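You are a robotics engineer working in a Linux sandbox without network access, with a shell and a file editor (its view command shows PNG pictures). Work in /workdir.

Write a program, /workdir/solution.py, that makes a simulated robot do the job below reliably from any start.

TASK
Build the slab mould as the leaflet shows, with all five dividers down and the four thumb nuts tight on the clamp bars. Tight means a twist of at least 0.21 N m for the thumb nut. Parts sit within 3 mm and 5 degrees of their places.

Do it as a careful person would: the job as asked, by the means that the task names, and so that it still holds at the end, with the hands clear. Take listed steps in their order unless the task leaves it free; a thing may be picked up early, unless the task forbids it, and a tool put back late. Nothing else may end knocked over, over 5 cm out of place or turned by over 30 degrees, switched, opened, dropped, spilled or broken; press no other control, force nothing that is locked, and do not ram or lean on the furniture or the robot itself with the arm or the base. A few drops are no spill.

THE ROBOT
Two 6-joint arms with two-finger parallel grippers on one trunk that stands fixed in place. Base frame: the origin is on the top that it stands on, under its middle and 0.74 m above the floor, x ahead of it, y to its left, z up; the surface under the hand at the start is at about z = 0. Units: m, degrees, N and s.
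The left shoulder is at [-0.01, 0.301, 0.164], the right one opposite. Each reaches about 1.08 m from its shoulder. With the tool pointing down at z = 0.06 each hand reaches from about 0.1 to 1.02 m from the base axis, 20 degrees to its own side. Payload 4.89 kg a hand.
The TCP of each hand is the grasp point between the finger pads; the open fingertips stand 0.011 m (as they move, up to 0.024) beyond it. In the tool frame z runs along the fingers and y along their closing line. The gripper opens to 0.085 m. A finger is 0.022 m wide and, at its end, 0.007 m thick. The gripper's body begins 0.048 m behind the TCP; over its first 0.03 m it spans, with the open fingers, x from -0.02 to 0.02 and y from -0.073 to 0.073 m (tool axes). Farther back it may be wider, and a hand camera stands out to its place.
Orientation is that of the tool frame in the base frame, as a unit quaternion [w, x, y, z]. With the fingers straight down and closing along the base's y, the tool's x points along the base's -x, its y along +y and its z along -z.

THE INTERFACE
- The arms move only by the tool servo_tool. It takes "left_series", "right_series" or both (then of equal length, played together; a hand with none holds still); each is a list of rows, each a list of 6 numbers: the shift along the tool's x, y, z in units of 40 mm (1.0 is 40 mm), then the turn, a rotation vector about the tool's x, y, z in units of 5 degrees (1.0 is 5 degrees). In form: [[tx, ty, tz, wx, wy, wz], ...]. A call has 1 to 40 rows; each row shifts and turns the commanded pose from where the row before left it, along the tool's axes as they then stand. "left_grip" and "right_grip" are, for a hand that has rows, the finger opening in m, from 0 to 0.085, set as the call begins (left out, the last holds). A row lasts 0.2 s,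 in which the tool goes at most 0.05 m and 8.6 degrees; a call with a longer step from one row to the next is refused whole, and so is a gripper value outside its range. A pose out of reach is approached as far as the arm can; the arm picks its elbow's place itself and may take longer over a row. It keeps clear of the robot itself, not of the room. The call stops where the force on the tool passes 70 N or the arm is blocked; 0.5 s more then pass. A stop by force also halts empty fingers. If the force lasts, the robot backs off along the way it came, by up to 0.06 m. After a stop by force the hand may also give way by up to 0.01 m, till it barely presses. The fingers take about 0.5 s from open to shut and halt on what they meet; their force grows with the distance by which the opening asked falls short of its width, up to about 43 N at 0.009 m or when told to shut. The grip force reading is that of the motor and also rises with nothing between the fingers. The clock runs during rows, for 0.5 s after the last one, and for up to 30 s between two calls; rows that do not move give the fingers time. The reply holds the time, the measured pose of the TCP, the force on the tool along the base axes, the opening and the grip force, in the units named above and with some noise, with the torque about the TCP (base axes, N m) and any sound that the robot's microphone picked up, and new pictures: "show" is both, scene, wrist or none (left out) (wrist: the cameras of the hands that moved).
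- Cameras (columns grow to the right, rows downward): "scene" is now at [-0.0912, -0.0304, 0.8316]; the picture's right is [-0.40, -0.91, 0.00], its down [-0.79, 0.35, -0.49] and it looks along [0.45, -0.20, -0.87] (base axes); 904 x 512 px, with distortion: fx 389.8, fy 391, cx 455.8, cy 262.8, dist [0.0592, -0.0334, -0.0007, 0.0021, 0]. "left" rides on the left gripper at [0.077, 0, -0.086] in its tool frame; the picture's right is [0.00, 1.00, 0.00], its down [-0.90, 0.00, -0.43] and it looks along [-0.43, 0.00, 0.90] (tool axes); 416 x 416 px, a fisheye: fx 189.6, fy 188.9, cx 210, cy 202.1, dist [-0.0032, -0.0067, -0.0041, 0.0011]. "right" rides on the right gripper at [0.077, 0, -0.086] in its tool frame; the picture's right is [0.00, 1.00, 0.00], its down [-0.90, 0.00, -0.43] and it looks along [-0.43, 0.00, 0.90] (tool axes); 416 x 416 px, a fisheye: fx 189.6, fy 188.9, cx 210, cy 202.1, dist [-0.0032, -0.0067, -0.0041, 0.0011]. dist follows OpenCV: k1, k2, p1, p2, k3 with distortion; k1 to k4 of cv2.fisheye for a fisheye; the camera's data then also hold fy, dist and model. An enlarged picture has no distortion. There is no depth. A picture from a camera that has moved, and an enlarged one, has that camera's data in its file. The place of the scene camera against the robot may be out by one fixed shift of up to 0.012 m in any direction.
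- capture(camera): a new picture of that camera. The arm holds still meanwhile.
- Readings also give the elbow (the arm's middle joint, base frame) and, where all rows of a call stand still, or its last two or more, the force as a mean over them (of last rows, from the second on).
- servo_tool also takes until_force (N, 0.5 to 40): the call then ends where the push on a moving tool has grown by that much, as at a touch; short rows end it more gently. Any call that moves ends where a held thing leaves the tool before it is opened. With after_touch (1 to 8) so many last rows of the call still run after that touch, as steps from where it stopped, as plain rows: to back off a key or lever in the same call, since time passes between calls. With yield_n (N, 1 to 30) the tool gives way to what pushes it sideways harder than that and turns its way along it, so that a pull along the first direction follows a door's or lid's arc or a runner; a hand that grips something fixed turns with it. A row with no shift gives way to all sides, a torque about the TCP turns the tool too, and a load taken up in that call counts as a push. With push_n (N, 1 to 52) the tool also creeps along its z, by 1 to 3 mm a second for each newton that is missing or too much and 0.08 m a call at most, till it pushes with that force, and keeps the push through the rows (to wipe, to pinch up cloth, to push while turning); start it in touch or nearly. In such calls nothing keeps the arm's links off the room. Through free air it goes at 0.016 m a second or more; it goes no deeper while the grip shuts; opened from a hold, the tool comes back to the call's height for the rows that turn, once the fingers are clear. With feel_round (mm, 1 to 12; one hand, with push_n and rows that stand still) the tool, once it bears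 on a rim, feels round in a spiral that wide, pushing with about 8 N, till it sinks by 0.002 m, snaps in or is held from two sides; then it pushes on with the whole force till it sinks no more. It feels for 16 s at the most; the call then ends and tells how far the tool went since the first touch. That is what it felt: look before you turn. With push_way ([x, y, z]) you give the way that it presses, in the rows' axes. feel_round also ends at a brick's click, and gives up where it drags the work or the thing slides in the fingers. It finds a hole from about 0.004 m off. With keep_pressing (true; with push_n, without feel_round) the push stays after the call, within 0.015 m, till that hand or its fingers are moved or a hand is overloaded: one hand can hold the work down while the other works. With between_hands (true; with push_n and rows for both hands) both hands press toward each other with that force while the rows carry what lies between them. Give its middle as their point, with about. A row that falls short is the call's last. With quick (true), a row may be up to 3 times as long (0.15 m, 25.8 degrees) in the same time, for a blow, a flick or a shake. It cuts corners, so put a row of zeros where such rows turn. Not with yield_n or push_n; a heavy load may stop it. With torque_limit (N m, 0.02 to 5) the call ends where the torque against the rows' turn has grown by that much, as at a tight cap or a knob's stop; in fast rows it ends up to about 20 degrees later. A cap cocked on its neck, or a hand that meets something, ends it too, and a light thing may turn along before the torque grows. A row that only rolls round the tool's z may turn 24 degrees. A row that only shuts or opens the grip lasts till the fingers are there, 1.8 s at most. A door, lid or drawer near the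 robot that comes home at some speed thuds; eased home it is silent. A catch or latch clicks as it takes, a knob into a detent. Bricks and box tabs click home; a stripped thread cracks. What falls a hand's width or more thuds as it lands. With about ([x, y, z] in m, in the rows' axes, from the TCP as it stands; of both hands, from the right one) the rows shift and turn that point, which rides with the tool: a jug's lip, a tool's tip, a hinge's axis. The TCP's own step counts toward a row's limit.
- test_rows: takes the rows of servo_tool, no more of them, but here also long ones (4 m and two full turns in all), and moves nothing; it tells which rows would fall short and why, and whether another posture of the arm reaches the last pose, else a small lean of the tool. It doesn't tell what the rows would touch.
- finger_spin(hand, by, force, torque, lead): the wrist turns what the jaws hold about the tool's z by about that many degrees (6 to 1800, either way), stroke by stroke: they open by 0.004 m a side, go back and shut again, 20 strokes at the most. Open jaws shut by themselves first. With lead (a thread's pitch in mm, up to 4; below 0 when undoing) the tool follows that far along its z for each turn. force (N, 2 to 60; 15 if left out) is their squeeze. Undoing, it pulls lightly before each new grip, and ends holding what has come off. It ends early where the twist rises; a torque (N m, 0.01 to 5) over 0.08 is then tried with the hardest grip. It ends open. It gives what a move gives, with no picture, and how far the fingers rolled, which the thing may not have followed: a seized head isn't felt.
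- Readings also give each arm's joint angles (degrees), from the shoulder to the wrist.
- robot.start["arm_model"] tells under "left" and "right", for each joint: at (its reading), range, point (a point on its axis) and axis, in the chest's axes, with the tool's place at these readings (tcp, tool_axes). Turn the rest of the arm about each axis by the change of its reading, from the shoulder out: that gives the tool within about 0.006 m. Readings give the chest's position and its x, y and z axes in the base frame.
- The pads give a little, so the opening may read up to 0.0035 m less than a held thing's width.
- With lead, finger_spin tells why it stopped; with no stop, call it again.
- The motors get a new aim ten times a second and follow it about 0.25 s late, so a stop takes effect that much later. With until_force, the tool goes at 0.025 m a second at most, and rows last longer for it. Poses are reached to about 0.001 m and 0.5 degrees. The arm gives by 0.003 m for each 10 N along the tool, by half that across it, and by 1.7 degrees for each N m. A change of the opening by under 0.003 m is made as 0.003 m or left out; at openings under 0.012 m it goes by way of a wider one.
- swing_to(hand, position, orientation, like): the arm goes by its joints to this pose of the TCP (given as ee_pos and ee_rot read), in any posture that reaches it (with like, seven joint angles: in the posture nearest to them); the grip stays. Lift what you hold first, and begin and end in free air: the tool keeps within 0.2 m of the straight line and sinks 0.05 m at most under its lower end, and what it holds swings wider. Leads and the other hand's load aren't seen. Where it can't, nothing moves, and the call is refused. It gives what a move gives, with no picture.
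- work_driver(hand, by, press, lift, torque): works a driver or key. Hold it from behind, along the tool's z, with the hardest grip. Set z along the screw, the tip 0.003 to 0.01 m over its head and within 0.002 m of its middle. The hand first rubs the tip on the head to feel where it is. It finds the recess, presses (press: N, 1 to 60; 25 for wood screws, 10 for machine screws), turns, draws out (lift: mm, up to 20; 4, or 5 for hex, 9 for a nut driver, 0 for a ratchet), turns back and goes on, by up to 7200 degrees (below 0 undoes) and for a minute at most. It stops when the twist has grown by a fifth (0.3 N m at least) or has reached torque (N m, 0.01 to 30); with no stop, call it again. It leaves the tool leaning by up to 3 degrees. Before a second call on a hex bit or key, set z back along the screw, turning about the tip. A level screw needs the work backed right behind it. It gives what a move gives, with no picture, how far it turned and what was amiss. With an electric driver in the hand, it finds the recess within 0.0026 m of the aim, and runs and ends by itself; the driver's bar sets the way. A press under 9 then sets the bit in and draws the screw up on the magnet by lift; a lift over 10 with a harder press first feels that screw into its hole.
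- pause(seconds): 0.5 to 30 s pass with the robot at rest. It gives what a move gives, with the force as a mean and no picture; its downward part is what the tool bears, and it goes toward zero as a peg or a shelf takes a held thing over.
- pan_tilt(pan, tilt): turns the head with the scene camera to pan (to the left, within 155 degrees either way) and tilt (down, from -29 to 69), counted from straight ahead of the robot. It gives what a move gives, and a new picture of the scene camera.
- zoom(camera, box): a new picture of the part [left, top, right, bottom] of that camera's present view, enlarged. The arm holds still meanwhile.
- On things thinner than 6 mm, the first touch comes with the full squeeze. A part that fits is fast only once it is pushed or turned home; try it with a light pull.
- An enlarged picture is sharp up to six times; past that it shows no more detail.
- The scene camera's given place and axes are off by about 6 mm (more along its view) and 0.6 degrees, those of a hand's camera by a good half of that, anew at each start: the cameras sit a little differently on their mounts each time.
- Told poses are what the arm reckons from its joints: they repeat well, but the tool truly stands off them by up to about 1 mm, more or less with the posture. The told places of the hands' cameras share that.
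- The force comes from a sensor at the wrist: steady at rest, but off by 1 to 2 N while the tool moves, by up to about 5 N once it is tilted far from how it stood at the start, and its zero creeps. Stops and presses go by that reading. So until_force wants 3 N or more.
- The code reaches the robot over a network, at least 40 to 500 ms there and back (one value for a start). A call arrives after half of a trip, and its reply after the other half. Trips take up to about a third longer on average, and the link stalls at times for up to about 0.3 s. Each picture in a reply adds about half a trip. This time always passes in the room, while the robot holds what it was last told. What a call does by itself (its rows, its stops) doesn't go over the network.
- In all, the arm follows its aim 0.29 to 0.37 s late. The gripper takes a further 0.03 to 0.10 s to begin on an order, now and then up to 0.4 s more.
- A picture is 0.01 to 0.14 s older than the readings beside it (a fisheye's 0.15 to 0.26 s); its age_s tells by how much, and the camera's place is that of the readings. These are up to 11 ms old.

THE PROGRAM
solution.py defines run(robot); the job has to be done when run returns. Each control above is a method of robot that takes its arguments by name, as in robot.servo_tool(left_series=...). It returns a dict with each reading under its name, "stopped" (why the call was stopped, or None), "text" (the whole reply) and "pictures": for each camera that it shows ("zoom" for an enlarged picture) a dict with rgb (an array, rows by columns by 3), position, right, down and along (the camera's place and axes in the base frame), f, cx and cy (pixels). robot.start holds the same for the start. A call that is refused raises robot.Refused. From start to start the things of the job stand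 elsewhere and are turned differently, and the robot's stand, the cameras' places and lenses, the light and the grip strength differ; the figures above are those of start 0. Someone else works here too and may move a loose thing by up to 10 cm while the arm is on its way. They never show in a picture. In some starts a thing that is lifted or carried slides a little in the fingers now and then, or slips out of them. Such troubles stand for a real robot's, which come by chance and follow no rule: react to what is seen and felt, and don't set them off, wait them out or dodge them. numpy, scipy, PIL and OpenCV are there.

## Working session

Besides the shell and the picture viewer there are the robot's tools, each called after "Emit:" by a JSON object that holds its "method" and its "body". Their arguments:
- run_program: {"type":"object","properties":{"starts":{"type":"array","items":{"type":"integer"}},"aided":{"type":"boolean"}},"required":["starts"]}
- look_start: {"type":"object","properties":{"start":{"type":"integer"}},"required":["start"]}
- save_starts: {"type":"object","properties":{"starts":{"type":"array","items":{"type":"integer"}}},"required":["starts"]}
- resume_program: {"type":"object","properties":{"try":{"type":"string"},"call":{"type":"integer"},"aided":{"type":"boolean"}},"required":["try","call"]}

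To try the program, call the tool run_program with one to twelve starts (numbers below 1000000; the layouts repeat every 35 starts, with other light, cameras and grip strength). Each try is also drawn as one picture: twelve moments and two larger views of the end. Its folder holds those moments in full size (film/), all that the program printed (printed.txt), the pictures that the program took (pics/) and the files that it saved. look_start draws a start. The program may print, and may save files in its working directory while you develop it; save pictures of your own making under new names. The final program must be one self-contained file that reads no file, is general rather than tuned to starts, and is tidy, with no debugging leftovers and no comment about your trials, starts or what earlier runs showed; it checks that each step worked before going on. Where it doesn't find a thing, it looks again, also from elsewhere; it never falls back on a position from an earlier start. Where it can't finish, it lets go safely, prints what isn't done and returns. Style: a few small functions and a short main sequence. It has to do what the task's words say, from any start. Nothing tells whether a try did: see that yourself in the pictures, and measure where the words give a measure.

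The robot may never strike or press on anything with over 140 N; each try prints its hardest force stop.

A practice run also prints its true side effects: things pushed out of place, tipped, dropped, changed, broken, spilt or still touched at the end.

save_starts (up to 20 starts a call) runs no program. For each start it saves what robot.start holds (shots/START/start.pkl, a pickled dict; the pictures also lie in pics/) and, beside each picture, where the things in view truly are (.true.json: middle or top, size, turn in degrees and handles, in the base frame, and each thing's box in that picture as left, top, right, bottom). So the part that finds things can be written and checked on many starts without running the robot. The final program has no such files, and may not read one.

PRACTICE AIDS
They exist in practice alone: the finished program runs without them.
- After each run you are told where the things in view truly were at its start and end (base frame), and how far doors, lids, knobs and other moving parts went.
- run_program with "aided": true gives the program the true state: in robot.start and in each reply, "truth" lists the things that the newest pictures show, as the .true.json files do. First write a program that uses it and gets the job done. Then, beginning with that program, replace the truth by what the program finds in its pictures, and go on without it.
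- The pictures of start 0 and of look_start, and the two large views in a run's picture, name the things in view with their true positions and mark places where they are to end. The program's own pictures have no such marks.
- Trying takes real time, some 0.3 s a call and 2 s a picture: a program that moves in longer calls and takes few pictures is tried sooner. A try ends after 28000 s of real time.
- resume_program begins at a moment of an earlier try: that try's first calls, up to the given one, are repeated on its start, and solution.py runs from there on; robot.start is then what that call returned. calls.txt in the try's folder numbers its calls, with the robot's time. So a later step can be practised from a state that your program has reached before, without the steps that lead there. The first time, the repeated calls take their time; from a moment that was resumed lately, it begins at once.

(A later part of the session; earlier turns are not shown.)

Emit:
{"method": "run_program", "body": {"starts": [79,104,93,55,65,39,131,137,115,85,126,37]}}

```text
start 79: the program ran to its end; ended at 1501 s after 539 calls; force stops 0; side effects: none; picture: runs/045_start79/film.png
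truly, at the start (base frame, m): slab mould base middle [0.328, -0.359, 0.046], turned -90.0 degrees; side board middle [0.249, -0.153, 0.025], turned -179.0 degrees; end board middle [0.318, -0.013, 0.025], turned 4.0 degrees; clamp bar middle [0.274, -0.768, 0.006], turned -1.0 degrees; side board middle [0.254, -0.074, 0.025], turned 4.0 degrees; end board middle [0.233, 0.04, 0.025], turned -179.0 degrees; clamp bar middle [0.317, -0.853, 0.006], turned -4.0 degrees; long divider middle [0.332, -0.553, 0.028], turned 5.0 degrees; long divider middle [0.335, -0.586, 0.028], turned 5.0 degrees; cross divider middle [0.338, -0.619, 0.028], turned 5.0 degrees; cross divider middle [0.341, -0.651, 0.028], turned 5.0 degrees; cross divider middle [0.343, -0.684, 0.028], turned 5.0 degrees; thumb nut middle [0.547, 0.087, 0.009], turned -126.0 degrees; thumb nut middle [0.544, 0.001, 0.009], turned 72.0 degrees; thumb nut middle [0.564, -0.592, 0.009], turned 164.0 degrees; thumb nut middle [0.586, -0.7, 0.009], turned -121.0 degrees
truly, at the end (base frame, m): slab mould base middle [0.34, -0.266, 0.046], turned -75.0 degrees; side board middle [0.435, -0.241, 0.041], turned 105.0 degrees; end board middle [0.371, -0.385, 0.041], turned 15.0 degrees; clamp bar middle [0.372, -0.385, 0.072], turned 15.0 degrees; side board middle [0.246, -0.292, 0.041], turned -75.0 degrees; end board middle [0.308, -0.148, 0.041], turned -165.0 degrees; clamp bar middle [0.308, -0.148, 0.072], turned -165.0 degrees; long divider middle [0.313, -0.274, 0.038], turned -75.0 degrees; long divider middle [0.368, -0.259, 0.038], turned -75.0 degrees; cross divider middle [0.325, -0.21, 0.038], turned 15.0 degrees; cross divider middle [0.341, -0.267, 0.038], turned 15.0 degrees; cross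 divider middle [0.356, -0.324, 0.038], turned 15.0 degrees; thumb nut middle [0.213, -0.173, 0.086], turned 165.0 degrees; thumb nut middle [0.404, -0.121, 0.086], turned 60.0 degrees; thumb nut middle [0.468, -0.359, 0.086], turned -145.0 degrees; thumb nut middle [0.277, -0.41, 0.086], turned 163.0 degrees

start 104: the program ran to its end; ended at 1953 s after 625 calls; force stops 0; side effects: none; picture: runs/045_start104/film.png
truly, at the start (base frame, m): slab mould base middle [0.279, -0.28, 0.046], turned 174.0 degrees; side board middle [0.298, -0.102, 0.025], turned 6.0 degrees; end board middle [0.263, 0.01, 0.025], turned -1.0 degrees; clamp bar middle [0.285, -0.69, 0.006], turned 0.0 degrees; side board middle [0.33, -0.032, 0.025], turned -179.0 degrees; end board middle [0.258, 0.065, 0.025], turned 171.0 degrees; clamp bar middle [0.146, -0.736, 0.006], turned -177.0 degrees; long divider middle [0.276, -0.502, 0.028], turned -32.0 degrees; long divider middle [0.259, -0.53, 0.028], turned -32.0 degrees; cross divider middle [0.241, -0.558, 0.028], turned -32.0 degrees; cross divider middle [0.224, -0.586, 0.028], turned -32.0 degrees; cross divider middle [0.207, -0.614, 0.028], turned -32.0 degrees; thumb nut middle [0.299, 0.124, 0.009], turned -45.0 degrees; thumb nut middle [0.408, 0.088, 0.009], turned -2.0 degrees; thumb nut middle [0.408, -0.758, 0.009], turned 44.0 degrees; thumb nut middle [0.55, -0.618, 0.009], turned 55.0 degrees
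truly, at the end (base frame, m): slab mould base middle [0.259, -0.18, 0.046], turned 148.0 degrees; side board middle [0.312, -0.098, 0.041], turned 148.0 degrees; end board middle [0.154, -0.116, 0.041], turned -122.0 degrees; clamp bar middle [0.363, -0.246, 0.072], turned 58.0 degrees; side board middle [0.208, -0.264, 0.041], turned -32.0 degrees; end board middle [0.363, -0.247, 0.041], turned 58.0 degrees; clamp bar middle [0.155, -0.114, 0.072], turned 58.0 degrees; long divider middle [0.274, -0.157, 0.038], turned 148.0 degrees; long divider middle [0.244, -0.205, 0.038], turned 148.0 degrees; cross divider middle [0.309, -0.213, 0.038], turned 58.0 degrees; cross divider middle [0.259, -0.181, 0.038], turned 58.0 degrees; cross divider middle [0.209, -0.15, 0.038], turned 58.0 degrees; thumb nut middle [0.102, -0.199, 0.086], turned -108.0 degrees; thumb nut middle [0.207, -0.031, 0.086], turned -2.0 degrees; thumb nut middle [0.311, -0.329, 0.086], turned 46.0 degrees; thumb nut middle [0.416, -0.161, 0.086], turned 75.0 degrees

start 93: the program ran to its end; ended at 1542 s after 598 calls; force stops 0; side effects: none; picture: runs/045_start93/film.png
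truly, at the start (base frame, m): slab mould base middle [0.333, -0.304, 0.046], turned -87.0 degrees; side board middle [0.408, -0.1, 0.025], turned 1.0 degrees; end board middle [0.18, 0.02, 0.025], turned -8.0 degrees; clamp bar middle [0.263, -0.732, 0.006], turned 0.0 degrees; side board middle [0.293, -0.028, 0.025], turned -179.0 degrees; end board middle [0.287, 0.089, 0.025], turned 164.0 degrees; clamp bar middle [0.301, -0.8, 0.006], turned -6.0 degrees; long divider middle [0.312, -0.492, 0.028], turned 1.0 degrees; long divider middle [0.312, -0.525, 0.028], turned 1.0 degrees; cross divider middle [0.312, -0.558, 0.028], turned 1.0 degrees; cross divider middle [0.313, -0.591, 0.028], turned 1.0 degrees; cross divider middle [0.313, -0.624, 0.028], turned 1.0 degrees; thumb nut middle [0.572, -0.043, 0.009], turned 171.0 degrees; thumb nut middle [0.436, 0.067, 0.009], turned -60.0 degrees; thumb nut middle [0.434, -0.662, 0.009], turned 102.0 degrees; thumb nut middle [0.635, -0.686, 0.009], turned 144.0 degrees
truly, at the end (base frame, m): slab mould base middle [0.324, -0.249, 0.046], turned -67.0 degrees; side board middle [0.234, -0.287, 0.041], turned -67.0 degrees; end board middle [0.37, -0.364, 0.041], turned 23.0 degrees; clamp bar middle [0.371, -0.363, 0.072], turned 23.0 degrees; side board middle [0.415, -0.212, 0.041], turned 113.0 degrees; end board middle [0.276, -0.136, 0.041], turned -157.0 degrees; clamp bar middle [0.277, -0.136, 0.072], turned 23.0 degrees; long divider middle [0.297, -0.262, 0.038], turned -67.0 degrees; long divider middle [0.35, -0.24, 0.038], turned -67.0 degrees; cross divider middle [0.301, -0.196, 0.038], turned 23.0 degrees; cross divider middle [0.323, -0.251, 0.038], turned 23.0 degrees; cross divider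 middle [0.346, -0.306, 0.038], turned 22.0 degrees; thumb nut middle [0.28, -0.4, 0.086], turned 121.0 degrees; thumb nut middle [0.367, -0.097, 0.086], turned -88.0 degrees; thumb nut middle [0.185, -0.174, 0.086], turned 172.0 degrees; thumb nut middle [0.463, -0.324, 0.086], turned 158.0 degrees

start 55: the program ran to its end; ended at 1724 s after 578 calls; force stops 0; side effects: none; picture: runs/045_start55/film.png
truly, at the start (base frame, m): slab mould base middle [0.251, -0.358, 0.046], turned -88.0 degrees; side board middle [0.17, -0.151, 0.025], turned 6.0 degrees; end board middle [0.236, -0.02, 0.025], turned 4.0 degrees; clamp bar middle [0.235, -0.74, 0.006], turned 0.0 degrees; side board middle [0.222, -0.077, 0.025], turned -179.0 degrees; end board middle [0.16, 0.051, 0.025], turned 160.0 degrees; clamp bar middle [0.329, -0.851, 0.006], turned 5.0 degrees; long divider middle [0.222, -0.557, 0.028], turned -5.0 degrees; long divider middle [0.219, -0.59, 0.028], turned -5.0 degrees; cross divider middle [0.216, -0.623, 0.028], turned -5.0 degrees; cross divider middle [0.213, -0.656, 0.028], turned -5.0 degrees; cross divider middle [0.21, -0.689, 0.028], turned -5.0 degrees; thumb nut middle [0.451, -0.063, 0.009], turned -58.0 degrees; thumb nut middle [0.516, -0.071, 0.009], turned -7.0 degrees; thumb nut middle [0.414, -0.682, 0.009], turned 143.0 degrees; thumb nut middle [0.402, -0.746, 0.009], turned 164.0 degrees
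truly, at the end (base frame, m): slab mould base middle [0.202, -0.18, 0.046], turned -31.0 degrees; side board middle [0.152, -0.264, 0.041], turned -31.0 degrees; end board middle [0.307, -0.245, 0.041], turned 59.0 degrees; clamp bar middle [0.097, -0.117, 0.072], turned 58.0 degrees; side board middle [0.253, -0.096, 0.041], turned 149.0 degrees; end board middle [0.096, -0.118, 0.041], turned -121.0 degrees; clamp bar middle [0.308, -0.243, 0.072], turned 59.0 degrees; long divider middle [0.218, -0.157, 0.038], turned -31.0 degrees; long divider middle [0.188, -0.206, 0.038], turned -31.0 degrees; cross divider middle [0.253, -0.212, 0.038], turned 59.0 degrees; cross divider middle [0.202, -0.181, 0.038], turned 59.0 degrees; cross divider middle [0.152, -0.151, 0.038], turned 59.0 degrees; thumb nut middle [0.046, -0.201, 0.086], turned -113.0 degrees; thumb nut middle [0.256, -0.328, 0.086], turned -20.0 degrees; thumb nut middle [0.359, -0.159, 0.086], turned -155.0 degrees; thumb nut middle [0.148, -0.031, 0.086], turned -83.0 degrees

start 65: the program ran to its end; ended at 1494 s after 496 calls; force stops 0; side effects: none; picture: runs/045_start65/film.png
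truly, at the start (base frame, m): slab mould base middle [0.256, -0.048, 0.046], turned 25.0 degrees; side board middle [0.188, 0.181, 0.025], turned -167.0 degrees; end board middle [0.299, 0.284, 0.025], turned -5.0 degrees; clamp bar middle [0.349, -0.455, 0.006], turned 0.0 degrees; side board middle [0.529, 0.218, 0.025], turned -173.0 degrees; end board middle [0.249, 0.357, 0.025], turned -172.0 degrees; clamp bar middle [0.4, -0.529, 0.006], turned -14.0 degrees; long divider middle [0.302, -0.253, 0.028], turned 0.0 degrees; long divider middle [0.302, -0.286, 0.028], turned 0.0 degrees; cross divider middle [0.302, -0.319, 0.028], turned 0.0 degrees; cross divider middle [0.302, -0.352, 0.028], turned 0.0 degrees; cross divider middle [0.302, -0.385, 0.028], turned 0.0 degrees; thumb nut middle [0.479, -0.037, 0.009], turned 49.0 degrees; thumb nut middle [0.524, 0.389, 0.009], turned 68.0 degrees; thumb nut middle [0.484, -0.197, 0.009], turned -48.0 degrees; thumb nut middle [0.509, -0.407, 0.009], turned 93.0 degrees
truly, at the end (base frame, m): slab mould base middle [0.267, -0.065, 0.046], turned 23.0 degrees; side board middle [0.23, 0.024, 0.041], turned -157.0 degrees; end board middle [0.155, -0.114, 0.041], turned -67.0 degrees; clamp bar middle [0.381, -0.018, 0.072], turned 113.0 degrees; side board middle [0.305, -0.155, 0.041], turned 23.0 degrees; end board middle [0.382, -0.019, 0.041], turned 113.0 degrees; clamp bar middle [0.155, -0.113, 0.072], turned -67.0 degrees; long divider middle [0.279, -0.092, 0.038], turned 23.0 degrees; long divider middle [0.256, -0.04, 0.038], turned 23.0 degrees; cross divider middle [0.323, -0.042, 0.038], turned 113.0 degrees; cross divider middle [0.267, -0.066, 0.038], turned -67.0 degrees; cross divider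 middle [0.213, -0.089, 0.038], turned -67.0 degrees; thumb nut middle [0.342, 0.074, 0.086], turned 55.0 degrees; thumb nut middle [0.115, -0.021, 0.086], turned -32.0 degrees; thumb nut middle [0.192, -0.204, 0.086], turned -92.0 degrees; thumb nut middle [0.419, -0.109, 0.086], turned 126.0 degrees

start 39: the program ran to its end; ended at 1671 s after 623 calls; force stops 0; side effects: none; picture: runs/045_start39/film.png
truly, at the start (base frame, m): slab mould base middle [0.29, -0.397, 0.046], turned -8.0 degrees; side board middle [0.192, -0.193, 0.025], turned 1.0 degrees; end board middle [0.311, -0.067, 0.025], turned 3.0 degrees; clamp bar middle [0.323, -0.796, 0.006], turned -3.0 degrees; side board middle [0.307, -0.13, 0.025], turned 177.0 degrees; end board middle [0.302, -0.02, 0.025], turned -171.0 degrees; clamp bar middle [0.335, -0.846, 0.006], turned 0.0 degrees; long divider middle [0.301, -0.6, 0.028], turned -8.0 degrees; long divider middle [0.297, -0.633, 0.028], turned -8.0 degrees; cross divider middle [0.293, -0.665, 0.028], turned -8.0 degrees; cross divider middle [0.288, -0.698, 0.028], turned -8.0 degrees; cross divider middle [0.284, -0.731, 0.028], turned -8.0 degrees; thumb nut middle [0.403, -0.218, 0.009], turned 5.0 degrees; thumb nut middle [0.529, -0.049, 0.009], turned -8.0 degrees; thumb nut middle [0.587, -0.733, 0.009], turned -103.0 degrees; thumb nut middle [0.366, -0.893, 0.009], turned -122.0 degrees
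truly, at the end (base frame, m): slab mould base middle [0.337, -0.162, 0.046], turned 4.0 degrees; side board middle [0.344, -0.259, 0.041], turned 4.0 degrees; end board middle [0.215, -0.171, 0.041], turned -87.0 degrees; clamp bar middle [0.215, -0.169, 0.072], turned 94.0 degrees; side board middle [0.332, -0.064, 0.041], turned -176.0 degrees; end board middle [0.46, -0.155, 0.041], turned 93.0 degrees; clamp bar middle [0.46, -0.155, 0.072], turned 94.0 degrees; long divider middle [0.34, -0.191, 0.038], turned 4.0 degrees; long divider middle [0.336, -0.134, 0.038], turned 4.0 degrees; cross divider middle [0.337, -0.162, 0.038], turned 93.0 degrees; cross divider middle [0.396, -0.158, 0.038], turned 93.0 degrees; cross divider middle [0.279, -0.165, 0.038], turned 93.0 degrees; thumb nut middle [0.454, -0.055, 0.086], turned -2.0 degrees; thumb nut middle [0.208, -0.071, 0.086], turned -10.0 degrees; thumb nut middle [0.466, -0.252, 0.086], turned -63.0 degrees; thumb nut middle [0.221, -0.268, 0.086], turned -129.0 degrees

start 131: the program ran to its end; ended at 2117 s after 635 calls; force stops 0; side effects: none; picture: runs/045_start131/film.png
truly, at the start (base frame, m): slab mould base middle [0.259, -0.466, 0.046], turned -92.0 degrees; side board middle [0.115, -0.257, 0.025], turned -178.0 degrees; end board middle [0.15, -0.145, 0.025], turned -13.0 degrees; clamp bar middle [0.276, -0.858, 0.006], turned -6.0 degrees; side board middle [0.396, -0.182, 0.025], turned -174.0 degrees; end board middle [0.379, -0.069, 0.025], turned -159.0 degrees; clamp bar middle [0.297, -0.927, 0.006], turned -7.0 degrees; long divider middle [0.29, -0.659, 0.028], turned 0.0 degrees; long divider middle [0.29, -0.692, 0.028], turned 0.0 degrees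; cross divider middle [0.29, -0.725, 0.028], turned 0.0 degrees; cross divider middle [0.29, -0.758, 0.028], turned 0.0 degrees; cross divider middle [0.289, -0.791, 0.028], turned 0.0 degrees; thumb nut middle [0.176, -0.088, 0.009], turned 94.0 degrees; thumb nut middle [0.303, -0.275, 0.009], turned 65.0 degrees; thumb nut middle [0.585, -0.806, 0.009], turned 78.0 degrees; thumb nut middle [0.448, -0.823, 0.009], turned 119.0 degrees
truly, at the end (base frame, m): slab mould base middle [0.326, -0.166, 0.046], turned -90.0 degrees; side board middle [0.228, -0.168, 0.041], turned -90.0 degrees; end board middle [0.325, -0.29, 0.041], turned 1.0 degrees; clamp bar middle [0.324, -0.044, 0.072], turned 0.0 degrees; side board middle [0.424, -0.167, 0.041], turned 90.0 degrees; end board middle [0.324, -0.044, 0.041], turned -180.0 degrees; clamp bar middle [0.326, -0.289, 0.072], turned -180.0 degrees; long divider middle [0.296, -0.168, 0.038], turned -90.0 degrees; long divider middle [0.354, -0.168, 0.038], turned -90.0 degrees; cross divider middle [0.326, -0.167, 0.038], turned 1.0 degrees; cross divider middle [0.326, -0.227, 0.038], turned 1.0 degrees; cross divider middle [0.324, -0.109, 0.038], turned 0.0 degrees; thumb nut middle [0.226, -0.044, 0.086], turned 82.0 degrees; thumb nut middle [0.424, -0.043, 0.086], turned 65.0 degrees; thumb nut middle [0.426, -0.289, 0.086], turned 96.0 degrees; thumb nut middle [0.228, -0.29, 0.086], turned 4.0 degrees

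start 137: the program ran to its end; ended at 1922 s after 827 calls; force stops 0; side effects: none; picture: runs/045_start137/film.png
truly, at the start (base frame, m): slab mould base middle [0.286, -0.451, 0.046], turned -6.0 degrees; side board middle [0.355, -0.245, 0.025], turned -4.0 degrees; end board middle [0.318, -0.124, 0.025], turned 5.0 degrees; clamp bar middle [0.357, -0.842, 0.006], turned 0.0 degrees; side board middle [0.373, -0.174, 0.025], turned 178.0 degrees; end board middle [0.27, -0.052, 0.025], turned -174.0 degrees; clamp bar middle [0.249, -0.888, 0.006], turned 1.0 degrees; long divider middle [0.243, -0.64, 0.028], turned -14.0 degrees; long divider middle [0.235, -0.672, 0.028], turned -14.0 degrees; cross divider middle [0.227, -0.704, 0.028], turned -14.0 degrees; cross divider middle [0.219, -0.736, 0.028], turned -14.0 degrees; cross divider middle [0.211, -0.768, 0.028], turned -14.0 degrees; thumb nut middle [0.525, -0.065, 0.009], turned 120.0 degrees; thumb nut middle [0.445, -0.079, 0.009], turned -115.0 degrees; thumb nut middle [0.509, -0.798, 0.009], turned -137.0 degrees; corner post middle [0.4, 0.04, 0.069], turned -90.0 degrees
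truly, at the end (base frame, m): slab mould base middle [0.333, -0.177, 0.046], turned -20.0 degrees; side board middle [0.629, -0.204, 0.025], turned 89.0 degrees; end board middle [0.501, 0.049, 0.025], turned 60.0 degrees; clamp bar middle [0.357, -0.842, 0.006], turned 0.0 degrees; side board middle [0.365, -0.085, 0.041], turned 160.0 degrees; end board middle [0.151, 0.05, 0.025], turned -90.0 degrees; clamp bar middle [0.249, -0.888, 0.006], turned 1.0 degrees; long divider middle [0.243, -0.64, 0.028], turned -14.0 degrees; long divider middle [0.235, -0.672, 0.028], turned -14.0 degrees; cross divider middle [0.227, -0.704, 0.028], turned -14.0 degrees; cross divider middle [0.219, -0.736, 0.028], turned -14.0 degrees; cross divider middle [0.211, -0.768, 0.028], turned -14.0 degrees; thumb nut middle [0.599, 0.148, 0.009], turned 120.0 degrees; thumb nut middle [0.6, 0.049, 0.009], turned -142.0 degrees; thumb nut middle [0.509, -0.798, 0.009], turned -137.0 degrees; corner post middle [0.4, 0.19, 0.069], turned -90.0 degrees

start 115: the program ran to its end; ended at 1572 s after 550 calls; force stops 0; side effects: none; picture: runs/045_start115/film.png
truly, at the start (base frame, m): slab mould base middle [0.319, -0.456, 0.046], turned -90.0 degrees; side board middle [0.301, -0.256, 0.025], turned 2.0 degrees; end board middle [0.278, -0.137, 0.025], turned -10.0 degrees; clamp bar middle [0.286, -0.848, 0.006], turned -4.0 degrees; side board middle [0.299, -0.201, 0.025], turned -178.0 degrees; end board middle [0.169, -0.065, 0.025], turned 175.0 degrees; clamp bar middle [0.189, -0.911, 0.006], turned 173.0 degrees; long divider middle [0.2, -0.659, 0.028], turned -8.0 degrees; long divider middle [0.195, -0.691, 0.028], turned -8.0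 degrees; cross divider middle [0.19, -0.724, 0.028], turned -8.0 degrees; cross divider middle [0.186, -0.757, 0.028], turned -8.0 degrees; cross divider middle [0.181, -0.789, 0.028], turned -8.0 degrees; thumb nut middle [0.501, -0.125, 0.009], turned 80.0 degrees; thumb nut middle [0.368, -0.054, 0.009], turned 114.0 degrees; thumb nut middle [0.489, -0.724, 0.009], turned 97.0 degrees; thumb nut middle [0.594, -0.789, 0.009], turned 95.0 degrees
truly, at the end (base frame, m): slab mould base middle [0.275, -0.201, 0.046], turned -53.0 degrees; side board middle [0.198, -0.261, 0.041], turned -53.0 degrees; end board middle [0.349, -0.3, 0.041], turned 38.0 degrees; clamp bar middle [0.35, -0.299, 0.072], turned 37.0 degrees; side board middle [0.352, -0.141, 0.041], turned 127.0 degrees; end board middle [0.201, -0.104, 0.041], turned -142.0 degrees; clamp bar middle [0.201, -0.103, 0.072], turned -143.0 degrees; long divider middle [0.298, -0.184, 0.038], turned -53.0 degrees; long divider middle [0.253, -0.219, 0.038], turned -53.0 degrees; cross divider middle [0.275, -0.201, 0.038], turned 38.0 degrees; cross divider middle [0.24, -0.154, 0.038], turned 38.0 degrees; cross divider middle [0.311, -0.248, 0.038], turned 38.0 degrees; thumb nut middle [0.27, -0.359, 0.086], turned 43.0 degrees; thumb nut middle [0.28, -0.043, 0.086], turned 109.0 degrees; thumb nut middle [0.122, -0.163, 0.086], turned -159.0 degrees; thumb nut middle [0.428, -0.239, 0.086], turned 142.0 degrees

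start 85: the program ran to its end; ended at 1435 s after 517 calls; force stops 0; side effects: none; picture: runs/045_start85/film.png
truly, at the start (base frame, m): slab mould base middle [0.264, -0.157, 0.046], turned 19.0 degrees; side board middle [0.235, 0.044, 0.025], turned 0.0 degrees; end board middle [0.299, 0.183, 0.025], turned -1.0 degrees; clamp bar middle [0.306, -0.558, 0.006], turned 1.0 degrees; side board middle [0.309, 0.117, 0.025], turned -180.0 degrees; end board middle [0.237, 0.257, 0.025], turned 174.0 degrees; clamp bar middle [0.501, -0.633, 0.006], turned -165.0 degrees; long divider middle [0.293, -0.35, 0.028], turned 1.0 degrees; long divider middle [0.293, -0.383, 0.028], turned 1.0 degrees; cross divider middle [0.294, -0.416, 0.028], turned 1.0 degrees; cross divider middle [0.295, -0.449, 0.028], turned 1.0 degrees; cross divider middle [0.296, -0.482, 0.028], turned 1.0 degrees; thumb nut middle [0.563, 0.123, 0.009], turned 71.0 degrees; thumb nut middle [0.407, 0.223, 0.009], turned -175.0 degrees; thumb nut middle [0.488, -0.39, 0.009], turned 95.0 degrees; thumb nut middle [0.484, -0.515, 0.009], turned 5.0 degrees
truly, at the end (base frame, m): slab mould base middle [0.297, -0.139, 0.046], turned 17.0 degrees; side board middle [0.326, -0.232, 0.041], turned 17.0 degrees; end board middle [0.18, -0.176, 0.041], turned -73.0 degrees; clamp bar middle [0.179, -0.174, 0.072], turned 107.0 degrees; side board middle [0.269, -0.045, 0.041], turned -163.0 degrees; end board middle [0.414, -0.102, 0.041], turned 107.0 degrees; clamp bar middle [0.415, -0.103, 0.072], turned -73.0 degrees; long divider middle [0.289, -0.111, 0.038], turned 18.0 degrees; long divider middle [0.306, -0.166, 0.038], turned 18.0 degrees; cross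 divider middle [0.241, -0.157, 0.038], turned -73.0 degrees; cross divider middle [0.297, -0.139, 0.038], turned 107.0 degrees; cross divider middle [0.353, -0.12, 0.038], turned 107.0 degrees; thumb nut middle [0.385, -0.008, 0.086], turned 54.0 degrees; thumb nut middle [0.209, -0.27, 0.086], turned 131.0 degrees; thumb nut middle [0.444, -0.197, 0.086], turned 120.0 degrees; thumb nut middle [0.15, -0.08, 0.086], turned 66.0 degrees

start 126: the program ran to its end; ended at 477 s after 179 calls; force stops 0; side effects: none; picture: runs/045_start126/film.png
truly, at the start (base frame, m): slab mould base middle [0.283, -0.174, 0.046], turned -11.0 degrees; side board middle [0.288, 0.033, 0.025], turned -10.0 degrees; end board middle [0.4, 0.19, 0.025], turned -1.0 degrees; clamp bar middle [0.553, -0.537, 0.006], turned 150.0 degrees; side board middle [0.335, 0.125, 0.025], turned 179.0 degrees; end board middle [0.301, 0.258, 0.025], turned -173.0 degrees; clamp bar middle [0.239, -0.576, 0.006], turned 2.0 degrees; long divider middle [0.326, -0.388, 0.028], turned 2.0 degrees; long divider middle [0.327, -0.421, 0.028], turned 2.0 degrees; cross divider middle [0.328, -0.454, 0.028], turned 2.0 degrees; cross divider middle [0.33, -0.487, 0.028], turned 2.0 degrees; cross divider middle [0.331, -0.52, 0.028], turned 2.0 degrees; thumb nut middle [0.504, 0.265, 0.009], turned -80.0 degrees; thumb nut middle [0.532, 0.117, 0.009], turned -89.0 degrees; thumb nut middle [0.604, -0.404, 0.009], turned 98.0 degrees; thumb nut middle [0.488, -0.414, 0.009], turned 149.0 degrees
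truly, at the end (base frame, m): slab mould base middle [0.294, -0.158, 0.046], turned -11.0 degrees; side board middle [0.352, 0.049, 0.013], turned 150.0 degrees; end board middle [0.4, 0.19, 0.025], turned -1.0 degrees; clamp bar middle [0.553, -0.537, 0.006], turned 150.0 degrees; side board middle [0.314, -0.064, 0.041], turned 169.0 degrees; end board middle [0.301, 0.258, 0.025], turned -173.0 degrees; clamp bar middle [0.239, -0.576, 0.006], turned 2.0 degrees; long divider middle [0.326, -0.388, 0.028], turned 2.0 degrees; long divider middle [0.327, -0.421, 0.028], turned 2.0 degrees; cross divider middle [0.328, -0.454, 0.028], turned 2.0 degrees; cross divider middle [0.33, -0.487, 0.028], turned 2.0 degrees; cross divider middle [0.331, -0.52, 0.028], turned 2.0 degrees; thumb nut middle [0.504, 0.265, 0.009], turned -80.0 degrees; thumb nut middle [0.532, 0.117, 0.009], turned -89.0 degrees; thumb nut middle [0.604, -0.404, 0.009], turned 98.0 degrees; thumb nut middle [0.488, -0.414, 0.009], turned 149.0 degrees

start 37: the program ran to its end; ended at 1437 s after 497 calls; force stops 0; side effects: none; picture: runs/045_start37/film.png
truly, at the start (base frame, m): slab mould base middle [0.306, -0.048, 0.046], turned -86.0 degrees; side board middle [0.334, 0.145, 0.025], turned 0.0 degrees; end board middle [0.166, 0.272, 0.025], turned -13.0 degrees; clamp bar middle [0.607, -0.454, 0.006], turned -11.0 degrees; side board middle [0.468, 0.201, 0.025], turned 178.0 degrees; end board middle [0.262, 0.344, 0.025], turned -169.0 degrees; clamp bar middle [0.331, -0.496, 0.006], turned 20.0 degrees; long divider middle [0.318, -0.255, 0.028], turned 3.0 degrees; long divider middle [0.32, -0.288, 0.028], turned 3.0 degrees; cross divider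 middle [0.322, -0.321, 0.028], turned 3.0 degrees; cross divider middle [0.323, -0.354, 0.028], turned 3.0 degrees; cross divider middle [0.325, -0.387, 0.028], turned 3.0 degrees; thumb nut middle [0.438, 0.268, 0.009], turned 18.0 degrees; thumb nut middle [0.491, 0.267, 0.009], turned -105.0 degrees; thumb nut middle [0.48, -0.192, 0.009], turned -133.0 degrees; thumb nut middle [0.541, -0.347, 0.009], turned -17.0 degrees
truly, at the end (base frame, m): slab mould base middle [0.302, -0.051, 0.046], turned -86.0 degrees; side board middle [0.205, -0.058, 0.041], turned -86.0 degrees; end board middle [0.295, 0.071, 0.041], turned -176.0 degrees; clamp bar middle [0.294, 0.071, 0.072], turned 4.0 degrees; side board middle [0.4, -0.045, 0.041], turned 94.0 degrees; end board middle [0.312, -0.174, 0.041], turned 4.0 degrees; clamp bar middle [0.31, -0.174, 0.072], turned 4.0 degrees; long divider middle [0.331, -0.05, 0.038], turned 94.0 degrees; long divider middle [0.274, -0.054, 0.038], turned 94.0 degrees; cross divider middle [0.298, 0.007, 0.038], turned 4.0 degrees; cross divider middle [0.302, -0.051, 0.038], turned 4.0 degrees; cross divider middle [0.306, -0.11, 0.038], turned 4.0 degrees; thumb nut middle [0.195, 0.065, 0.086], turned -32.0 degrees; thumb nut middle [0.393, 0.078, 0.086], turned -127.0 degrees; thumb nut middle [0.211, -0.18, 0.086], turned -163.0 degrees; thumb nut middle [0.409, -0.167, 0.086], turned -17.0 degrees
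```

```bash
cd /workdir; python3 dev/sm.py 045 | cut -c1-260
```

```text
## 045_start104
  si@0 [look_round@0] si@31 si@57 [slide@57] si@70 en@98 [slide@98] en@110 en@137 lo@163 lo@201 
 cr@240 [wiggle@257] [wiggle@263] cr@273 cr@303 cl@331 #339 STOP the held thing left the tool; !339 the right arm was stopped on its way (stopped in row 1 (righ; cl@341 [recover@341] tNone cl@349 cl@379 
 th@405 th@435 th@465 [slide@465] th@477 th@505 #513 STOP the held thing left the tool; !513 the right arm was stopped on its way (stopped in row 2 (righ; th@515 [recover@515] tNone [put_aside@536] [set_down@536] th@543 [recover@543] tNone [put_aside@569] [set
 ba@t Done. All boards, dividers and bars are down, and the four thumb nuts are tight. END t 1952.8 cpu 143
## 045_start115
  si@0 [look_round@0] si@33 si@60 en@89 [wiggle@105] en@118 [slide@118] en@130 [slide@130] en@142 [wiggle@157] 
 lo@170 [slide@170] lo@182 lo@220 cr@256 cr@284 [wiggle@303] cr@316 cl@344 !349 the fingers met something beside a clamp bar; cl@350 cl@377 !381 a clamp bar is not where it was seen; cl@381 [look_round@381] cl@407 
 th@433 th@460 th@491 th@521 ba@t Done. All boards, dividers and bars are down, and the four thumb nuts are tight. END t 1572.0 cpu 119
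## 045_start126
  si@0 [look_round@0] nw si@25 nw [wiggle@44] si@54 nw [slide@54] si@66 #83 STOP the held thing left the tool; !83 the right arm was stopped on its way (stopped in row 4 (righ; si@84 [recover@84] tNone [drag_clear@94] si@100 [recover@100] tNone [hand_over@118]
## 045_start131
  si@0 [look_round@0] si@31 si@57 [set_down@66] si@73 [slide@73] si@86 en@117 en@146 
 lo@172 [slide@172] lo@184 [wiggle@209] [wiggle@215] [wiggle@218] lo@228 cr@266 cr@294 cr@324 [wiggle@341] 
 cl@354 [look_round@354] cl@380 [wiggle@401] cl@411 [wiggle@434] !448 a clamp bar does not sit as it should; cl@449 [put_aside@449] [set_down@449] cl@456 [recover@456] tNone cl@466 
 th@494 th@521 th@549 [slide@549] th@562 th@590 [slide@590] th@603 ba@t Done. All boards, dividers and bars are down, and the four thumb nuts are tight. END t 2116.4 cpu 194
## 045_start137
  si@0 [look_round@0] si@31 si@58 [slide@58] si@70 [set_down@79] si@86 [slide@86] si@98 !103 the fingers met something beside a side board; si@104 !106 no grip on a side board; si@107 [set_down@116] si@124 [set_down@132] si@139 [slide@139] si@151 !156 a thumb 
## 045_start37
  si@0 [look_round@0] si@31 [wiggle@52] si@62 en@88 en@117 lo@143 lo@179 cr@215 cr@243 #251 STOP the held thing left the tool; !251 the right arm was stopped on its way (stopped in row 1 (righ; cr@253 [recover@253] tNone cr@263 cr@295 
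 cl@323 cl@349 th@375 th@402 th@429 th@456 !462 a thumb nut has moved; th@463 ba@t Done. All boards, dividers and bars are down, and the four thumb nuts are tight. END t 1437.2 cpu 73
## 045_start39
  si@0 [look_round@0] nw si@31 si@58 [slide@58] si@71 [wiggle@90] en@100 en@127 [wiggle@149] [wiggle@152] !166 a end board does not sit as it should; en@167 [put_aside@167] [set_down@167] en@175 [recover@175] tNone en@186 [set_down@194] en@201 [slide@201] en@2
 lo@243 lo@282 cr@320 cr@350 cr@380 cl@408 cl@436 [wiggle@455] th@465 th@492 th@520 th@547 [look_round@547] th@575 [set_down@583] th@590 
 ba@t Done. All boards, dividers and bars are down, and the four thumb nuts are tight. END t 1671.0 cpu 111
## 045_start55
  si@0 [look_round@0] si@38 si@66 [slide@66] si@78 [set_down@87] si@95 [slide@95] si@107 [set_down@115] si@122 [slide@122] si@135 
 en@162 en@191 lo@221 lo@257 [wiggle@286] cr@299 [wiggle@316] cr@329 [wiggle@346] cr@359 
 cl@387 cl@413 [set_down@421] cl@428 [wiggle@443] [wiggle@447] [wiggle@451] th@461 th@489 th@519 th@548 
 ba@t Done. All boards, dividers and bars are down, and the four thumb nuts are tight. END t 1723.9 cpu 129
## 045_start65
  si@0 [look_round@0] si@33 si@60 [slide@60] si@72 en@102 en@129 lo@158 [wiggle@183] lo@196 
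 cr@232 cr@262 cr@291 cl@321 cl@348 th@378 th@405 th@434 th@465 ba@t Done. All boards, dividers and bars are down, and the four thumb nuts are tight. END t 1493.8 cpu 76
## 045_start79
  si@0 [look_round@0] si@37 [wiggle@59] si@69 [slide@69] si@81 en@110 en@139 lo@167 lo@203 
 cr@241 [wiggle@258] [wiggle@260] [wiggle@266] cr@276 cr@304 #312 STOP the held thing left the tool; !312 the right arm was stopped on its way (stopped in row 2 (righ; cr@314 [recover@314] tNone cr@324 
 cl@352 [wiggle@369] [wiggle@375] cl@385 [set_down@393] cl@400 th@426 th@453 th@480 th@508 
 ba@t Done. All boards, dividers and bars are down, and the four thumb nuts are tight. END t 1500.6 cpu 81
## 045_start85
  si@0 [look_round@0] si@29 si@57 [slide@57] si@70 en@99 [wiggle@115] [wiggle@117] [wiggle@123] en@133 [wiggle@149] 
 lo@162 lo@201 [wiggle@228] cr@241 cr@269 cr@300 cl@328 cl@356 [set_down@364] cl@371 
 th@397 th@426 th@457 th@486 ba@t Done. All boards, dividers and bars are down, and the four thumb nuts are tight. END t 1435.1 cpu 70
## 045_start93
  si@0 [look_round@0] si@37 [wiggle@53] si@66 [slide@66] si@78 [slide@78] si@90 [slide@90] si@102 [slide@102] si@114 [slide@114] si@126 [slide@126] si@138 [slide@138] si@150 
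 en@176 en@206 lo@237 lo@275 [wiggle@300] cr@313 cr@341 cr@369 cl@399 [wiggle@418] cl@428 [slide@428] cl@441 [set_down@450] cl@457 
 th@483 th@511 th@538 th@567 ba@t nw Done. All boards, dividers and bars are down, and the four thumb nuts are tight. END t 1541.9 cpu 94
```

```bash
cd /workdir; grep -v '^   #' runs/045_start126/o.txt | cut -c1-220 | sed -n 18,140p
```

```text
!! TROUBLE the right arm has no free way
!! TROUBLE the right arm has no free way
!! TROUBLE the right arm has no free way
!! TROUBLE the right arm has no free way
!! TROUBLE the right arm has no free way
!! TROUBLE the right arm has no free way
!! TROUBLE the right arm has no free way
!! TROUBLE the right arm has no free way
!! TROUBLE the right arm has no free way
!! TROUBLE the right arm has no free way
!! TROUBLE the right arm has no free way
!! TROUBLE the right arm has no free way
!! TROUBLE the right arm has no free way
!! TROUBLE the right arm has no free way
!! TROUBLE the right arm has no free way
!! TROUBLE the right arm has no free way
!! TROUBLE the right arm has no free way
!! TROUBLE the right arm has no free way
!! TROUBLE the right arm has no free way
  mount [0.0 0.0 0.0 | 0.0 0.0 0.0] [283.7 -174.6 0.0 | -10.6 0.0 0.0]
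> calibrate left
!! TROUBLE the left arm has no free way
  mount [1.3 2.5 -2.2 | 0.1 -0.1 0.2] [283.9 -174.2 0.0 | -10.6 0.0 0.0]
  room [592.3 -157.5 130.0 | -1.0 30.0 -0.0] [687.2 -159.2 130.0 | -1.0 -8.7 0.0] [1242.0 0.0 0.0 | 0.0 0.0 0.0] [742.0 1025.8 178.0 | 0.0 0.0 0.0] [0.0 -1193.2 0.0 | 0.0 0.0 0.0]
  base [283.9 -174.2 0.0 | -10.6 0.0 0.0] clutter 2039
  stock side board [287.5 31.6 0.0 | -10.2 0.0 0.0] [334.8 124.1 0.0 | 178.9 0.0 0.0]
  stock end board [300.4 257.3 0.0 | -172.8 0.0 0.0] [400.4 189.1 0.0 | -1.3 0.0 0.0]
  stock long divider [324.2 -420.1 6.0 | 2.4 0.0 0.0] [322.8 -391.2 6.0 | 2.3 0.0 0.0]
  stock cross divider [327.9 -523.7 6.0 | 2.3 0.0 0.0] [325.7 -452.3 6.0 | 2.5 0.0 0.0] [326.5 -490.1 6.0 | 2.3 0.0 0.0]
  stock clamp bar [235.3 -578.6 0.0 | 2.1 0.0 0.0] [550.2 -541.6 0.0 | -30.9 0.0 0.0]
  stock thumb nut [484.1 -419.0 0.0 | 0.0 0.0 0.0] [530.4 115.2 0.0 | 0.0 0.0 0.0] [503.5 264.3 0.0 | 0.0 0.0 0.0] [597.7 -407.6 0.0 | 0.0 0.0 0.0]
===== side board call 25 t 98.7 cpu 87
> calibrate right
!! TROUBLE the right arm has no free way
!! TROUBLE the right arm has no free way
!! TROUBLE the right arm has no free way
!! TROUBLE the right arm has no free way
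!! TROUBLE the right arm has no free way
!! TROUBLE the right arm has no free way
!! TROUBLE the right arm has no free way
!! TROUBLE the right arm has no free way
!! TROUBLE the right arm has no free way
!! TROUBLE the right arm has no free way
!! TROUBLE the right arm has no free way
!! TROUBLE the right arm has no free way
!! TROUBLE the right arm has no free way
!! TROUBLE the right arm has no free way
!! TROUBLE the right arm has no free way
!! TROUBLE the right arm has no free way
!! TROUBLE the right arm has no free way
!! TROUBLE the right arm has no free way
!! TROUBLE the right arm has no free way
!! TROUBLE the right arm has no free way
!! TROUBLE the right arm has no free way
!! TROUBLE the right arm has no free way
!! TROUBLE the right arm has no free way
!! TROUBLE the right arm has no free way
!! TROUBLE the right arm has no free way
!! TROUBLE the right arm has no free way
!! TROUBLE the right arm has no free way
  mount [0.0 0.0 0.0 | 0.0 0.0 0.0] [283.9 -174.2 0.0 | -10.6 0.0 0.0]
> inspect grip 0.2 left side board[334.8 124.1 0.0 | 178.9 0.0 0.0] hand[0.0 0.0 53.0 | 180.0 0.0 0.0] o40
      confirm side board[288.6 32.6 0.0 | -10.2 0.0 0.0] 0.90
      confirm end board[301.1 258.2 0.0 | -172.8 0.0 0.0] 1.00
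      confirm side board[336.0 125.1 0.0 | 178.9 0.0 0.0] 1.00
> take grip 0.2 left side board[336.0 125.1 0.0 | 178.9 0.0 0.0] hand[0.0 0.0 53.0 | 180.0 0.0 0.0] o40
      confirm side board[335.9 125.6 0.0 | 178.9 0.0 0.0] 0.99
> build_in plan 0.4 slot1 turn0 grip 0.2 left side board[335.9 125.6 0.0 | 178.9 0.0 0.0] hand[0.0 0.0 53.0 | 180.0 0.0 0.0] o40
      hold [-0.6 0.4 -53.4 | 179.8 0.0 0.0] 0.96
      mould 0.96 [284.2 -174.1 0.0 | -10.7 0.0 0.0]
      err [0.2 39.8 10.9 | -0.2 -0.1 -0.2]
      err [0.1 0.1 0.1 | -0.2 -0.1 -0.2]
> wiggle left 0.002 0.002
excess -0.0
      mould 0.97 [284.7 -174.5 0.0 | -10.8 0.0 0.0] s1(0.4 0.1 0.0)
===== side board call 54 t 179.1 cpu 100
> calibrate right
!! TROUBLE the right arm has no free way
!! TROUBLE the right arm has no free way
!! TROUBLE the right arm has no free way
!! TROUBLE the right arm has no free way
!! TROUBLE the right arm has no free way
!! TROUBLE the right arm has no free way
!! TROUBLE the right arm has no free way
!! TROUBLE the right arm has no free way
!! TROUBLE the right arm has no free way
!! TROUBLE the right arm has no free way
!! TROUBLE the right arm has no free way
!! TROUBLE the right arm has no free way
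!! TROUBLE the right arm has no free way
!! TROUBLE the right arm has no free way
!! TROUBLE the right arm has no free way
!! TROUBLE the right arm has no free way
!! TROUBLE the right arm has no free way
!! TROUBLE the right arm has no free way
!! TROUBLE the right arm has no free way
!! TROUBLE the right arm has no free way
!! TROUBLE the right arm has no free way
!! TROUBLE the right arm has no free way
!! TROUBLE the right arm has no free way
!! TROUBLE the right arm has no free way
!! TROUBLE the right arm has no free way
!! TROUBLE the right arm has no free way
!! TROUBLE the right arm has no free way
  mount [0.0 0.0 0.0 | 0.0 0.0 0.0] [284.7 -174.5 0.0 | -10.8 0.0 0.0]
> slide grip 0.2 left side board[302.5 -79.2 16.0 | 169.2 0.0 0.0] hand[0.0 0.0 53.0 | 180.0 0.0 0.0] o40 [299.7 -154.5 0.0 | -10.8 0.0 0.0]
      mould 0.88 [285.1 -174.4 0.0 | -10.8 0.0 0.0] s1(0.6 0.2 0.2)
      mould 0.80 [295.6 -156.0 0.0 | -11.5 0.0 0.0] s1(-0.0 -0.2 0.2)
===== side board call 66 t 207.3 cpu 111
> calibrate right
  mount [-2.1 -1.5 1.2 | 0.3 0.3 -0.3] [295.3 -159.3 0.0 | -11.3 0.0 0.0]
> inspect grip 0.3 right side board[288.6 32.6 0.0 | -10.2 0.0 0.0] hand[0.0 0.0 53.0 | 0.0 0.0 0.0] o40
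      confirm side board[288.1 31.6 0.0 | -10.1 0.0 0.0] 0.97
> take grip 0.3 right side board[288.1 31.6 0.0 | -10.1 0.0 0.0] hand[0.0 0.0 53.0 | 0.0 0.0 0.0] o40
      confirm side board[287.3 31.8 0.0 | -10.2 0.0 0.0] 0.96
> build_in plan 0.5 slot0 turn0 grip 0.3 right side board[287.3 31.8 0.0 | -10.2 0.0 0.0] hand[0.0 0.0 53.0 | 0.0 0.0 0.0] o40
!! TROUBLE the right arm was stopped on its way (stopped in row 4 (right hand): the held thing left the tool; the commanded pose is now the measured one)
> back_off
===== side board call 84 t 245.3 cpu 113
> recover side board[307.1 -85.8 128.4 | -10.4 0.2 0.4]
      cands 0.76[289. -36.  12.] t89 0.76[289. -36.  12.] t89 0.76[289. -36.  12.] t89 0.73[289. -35.   8.] t83 0.73[289. -35.   8.] t83
      found side board [286.  50.  26.] False [294.0 -11.3 -0.8 | -11.9 0.3 1.1]
      TRUE None
```

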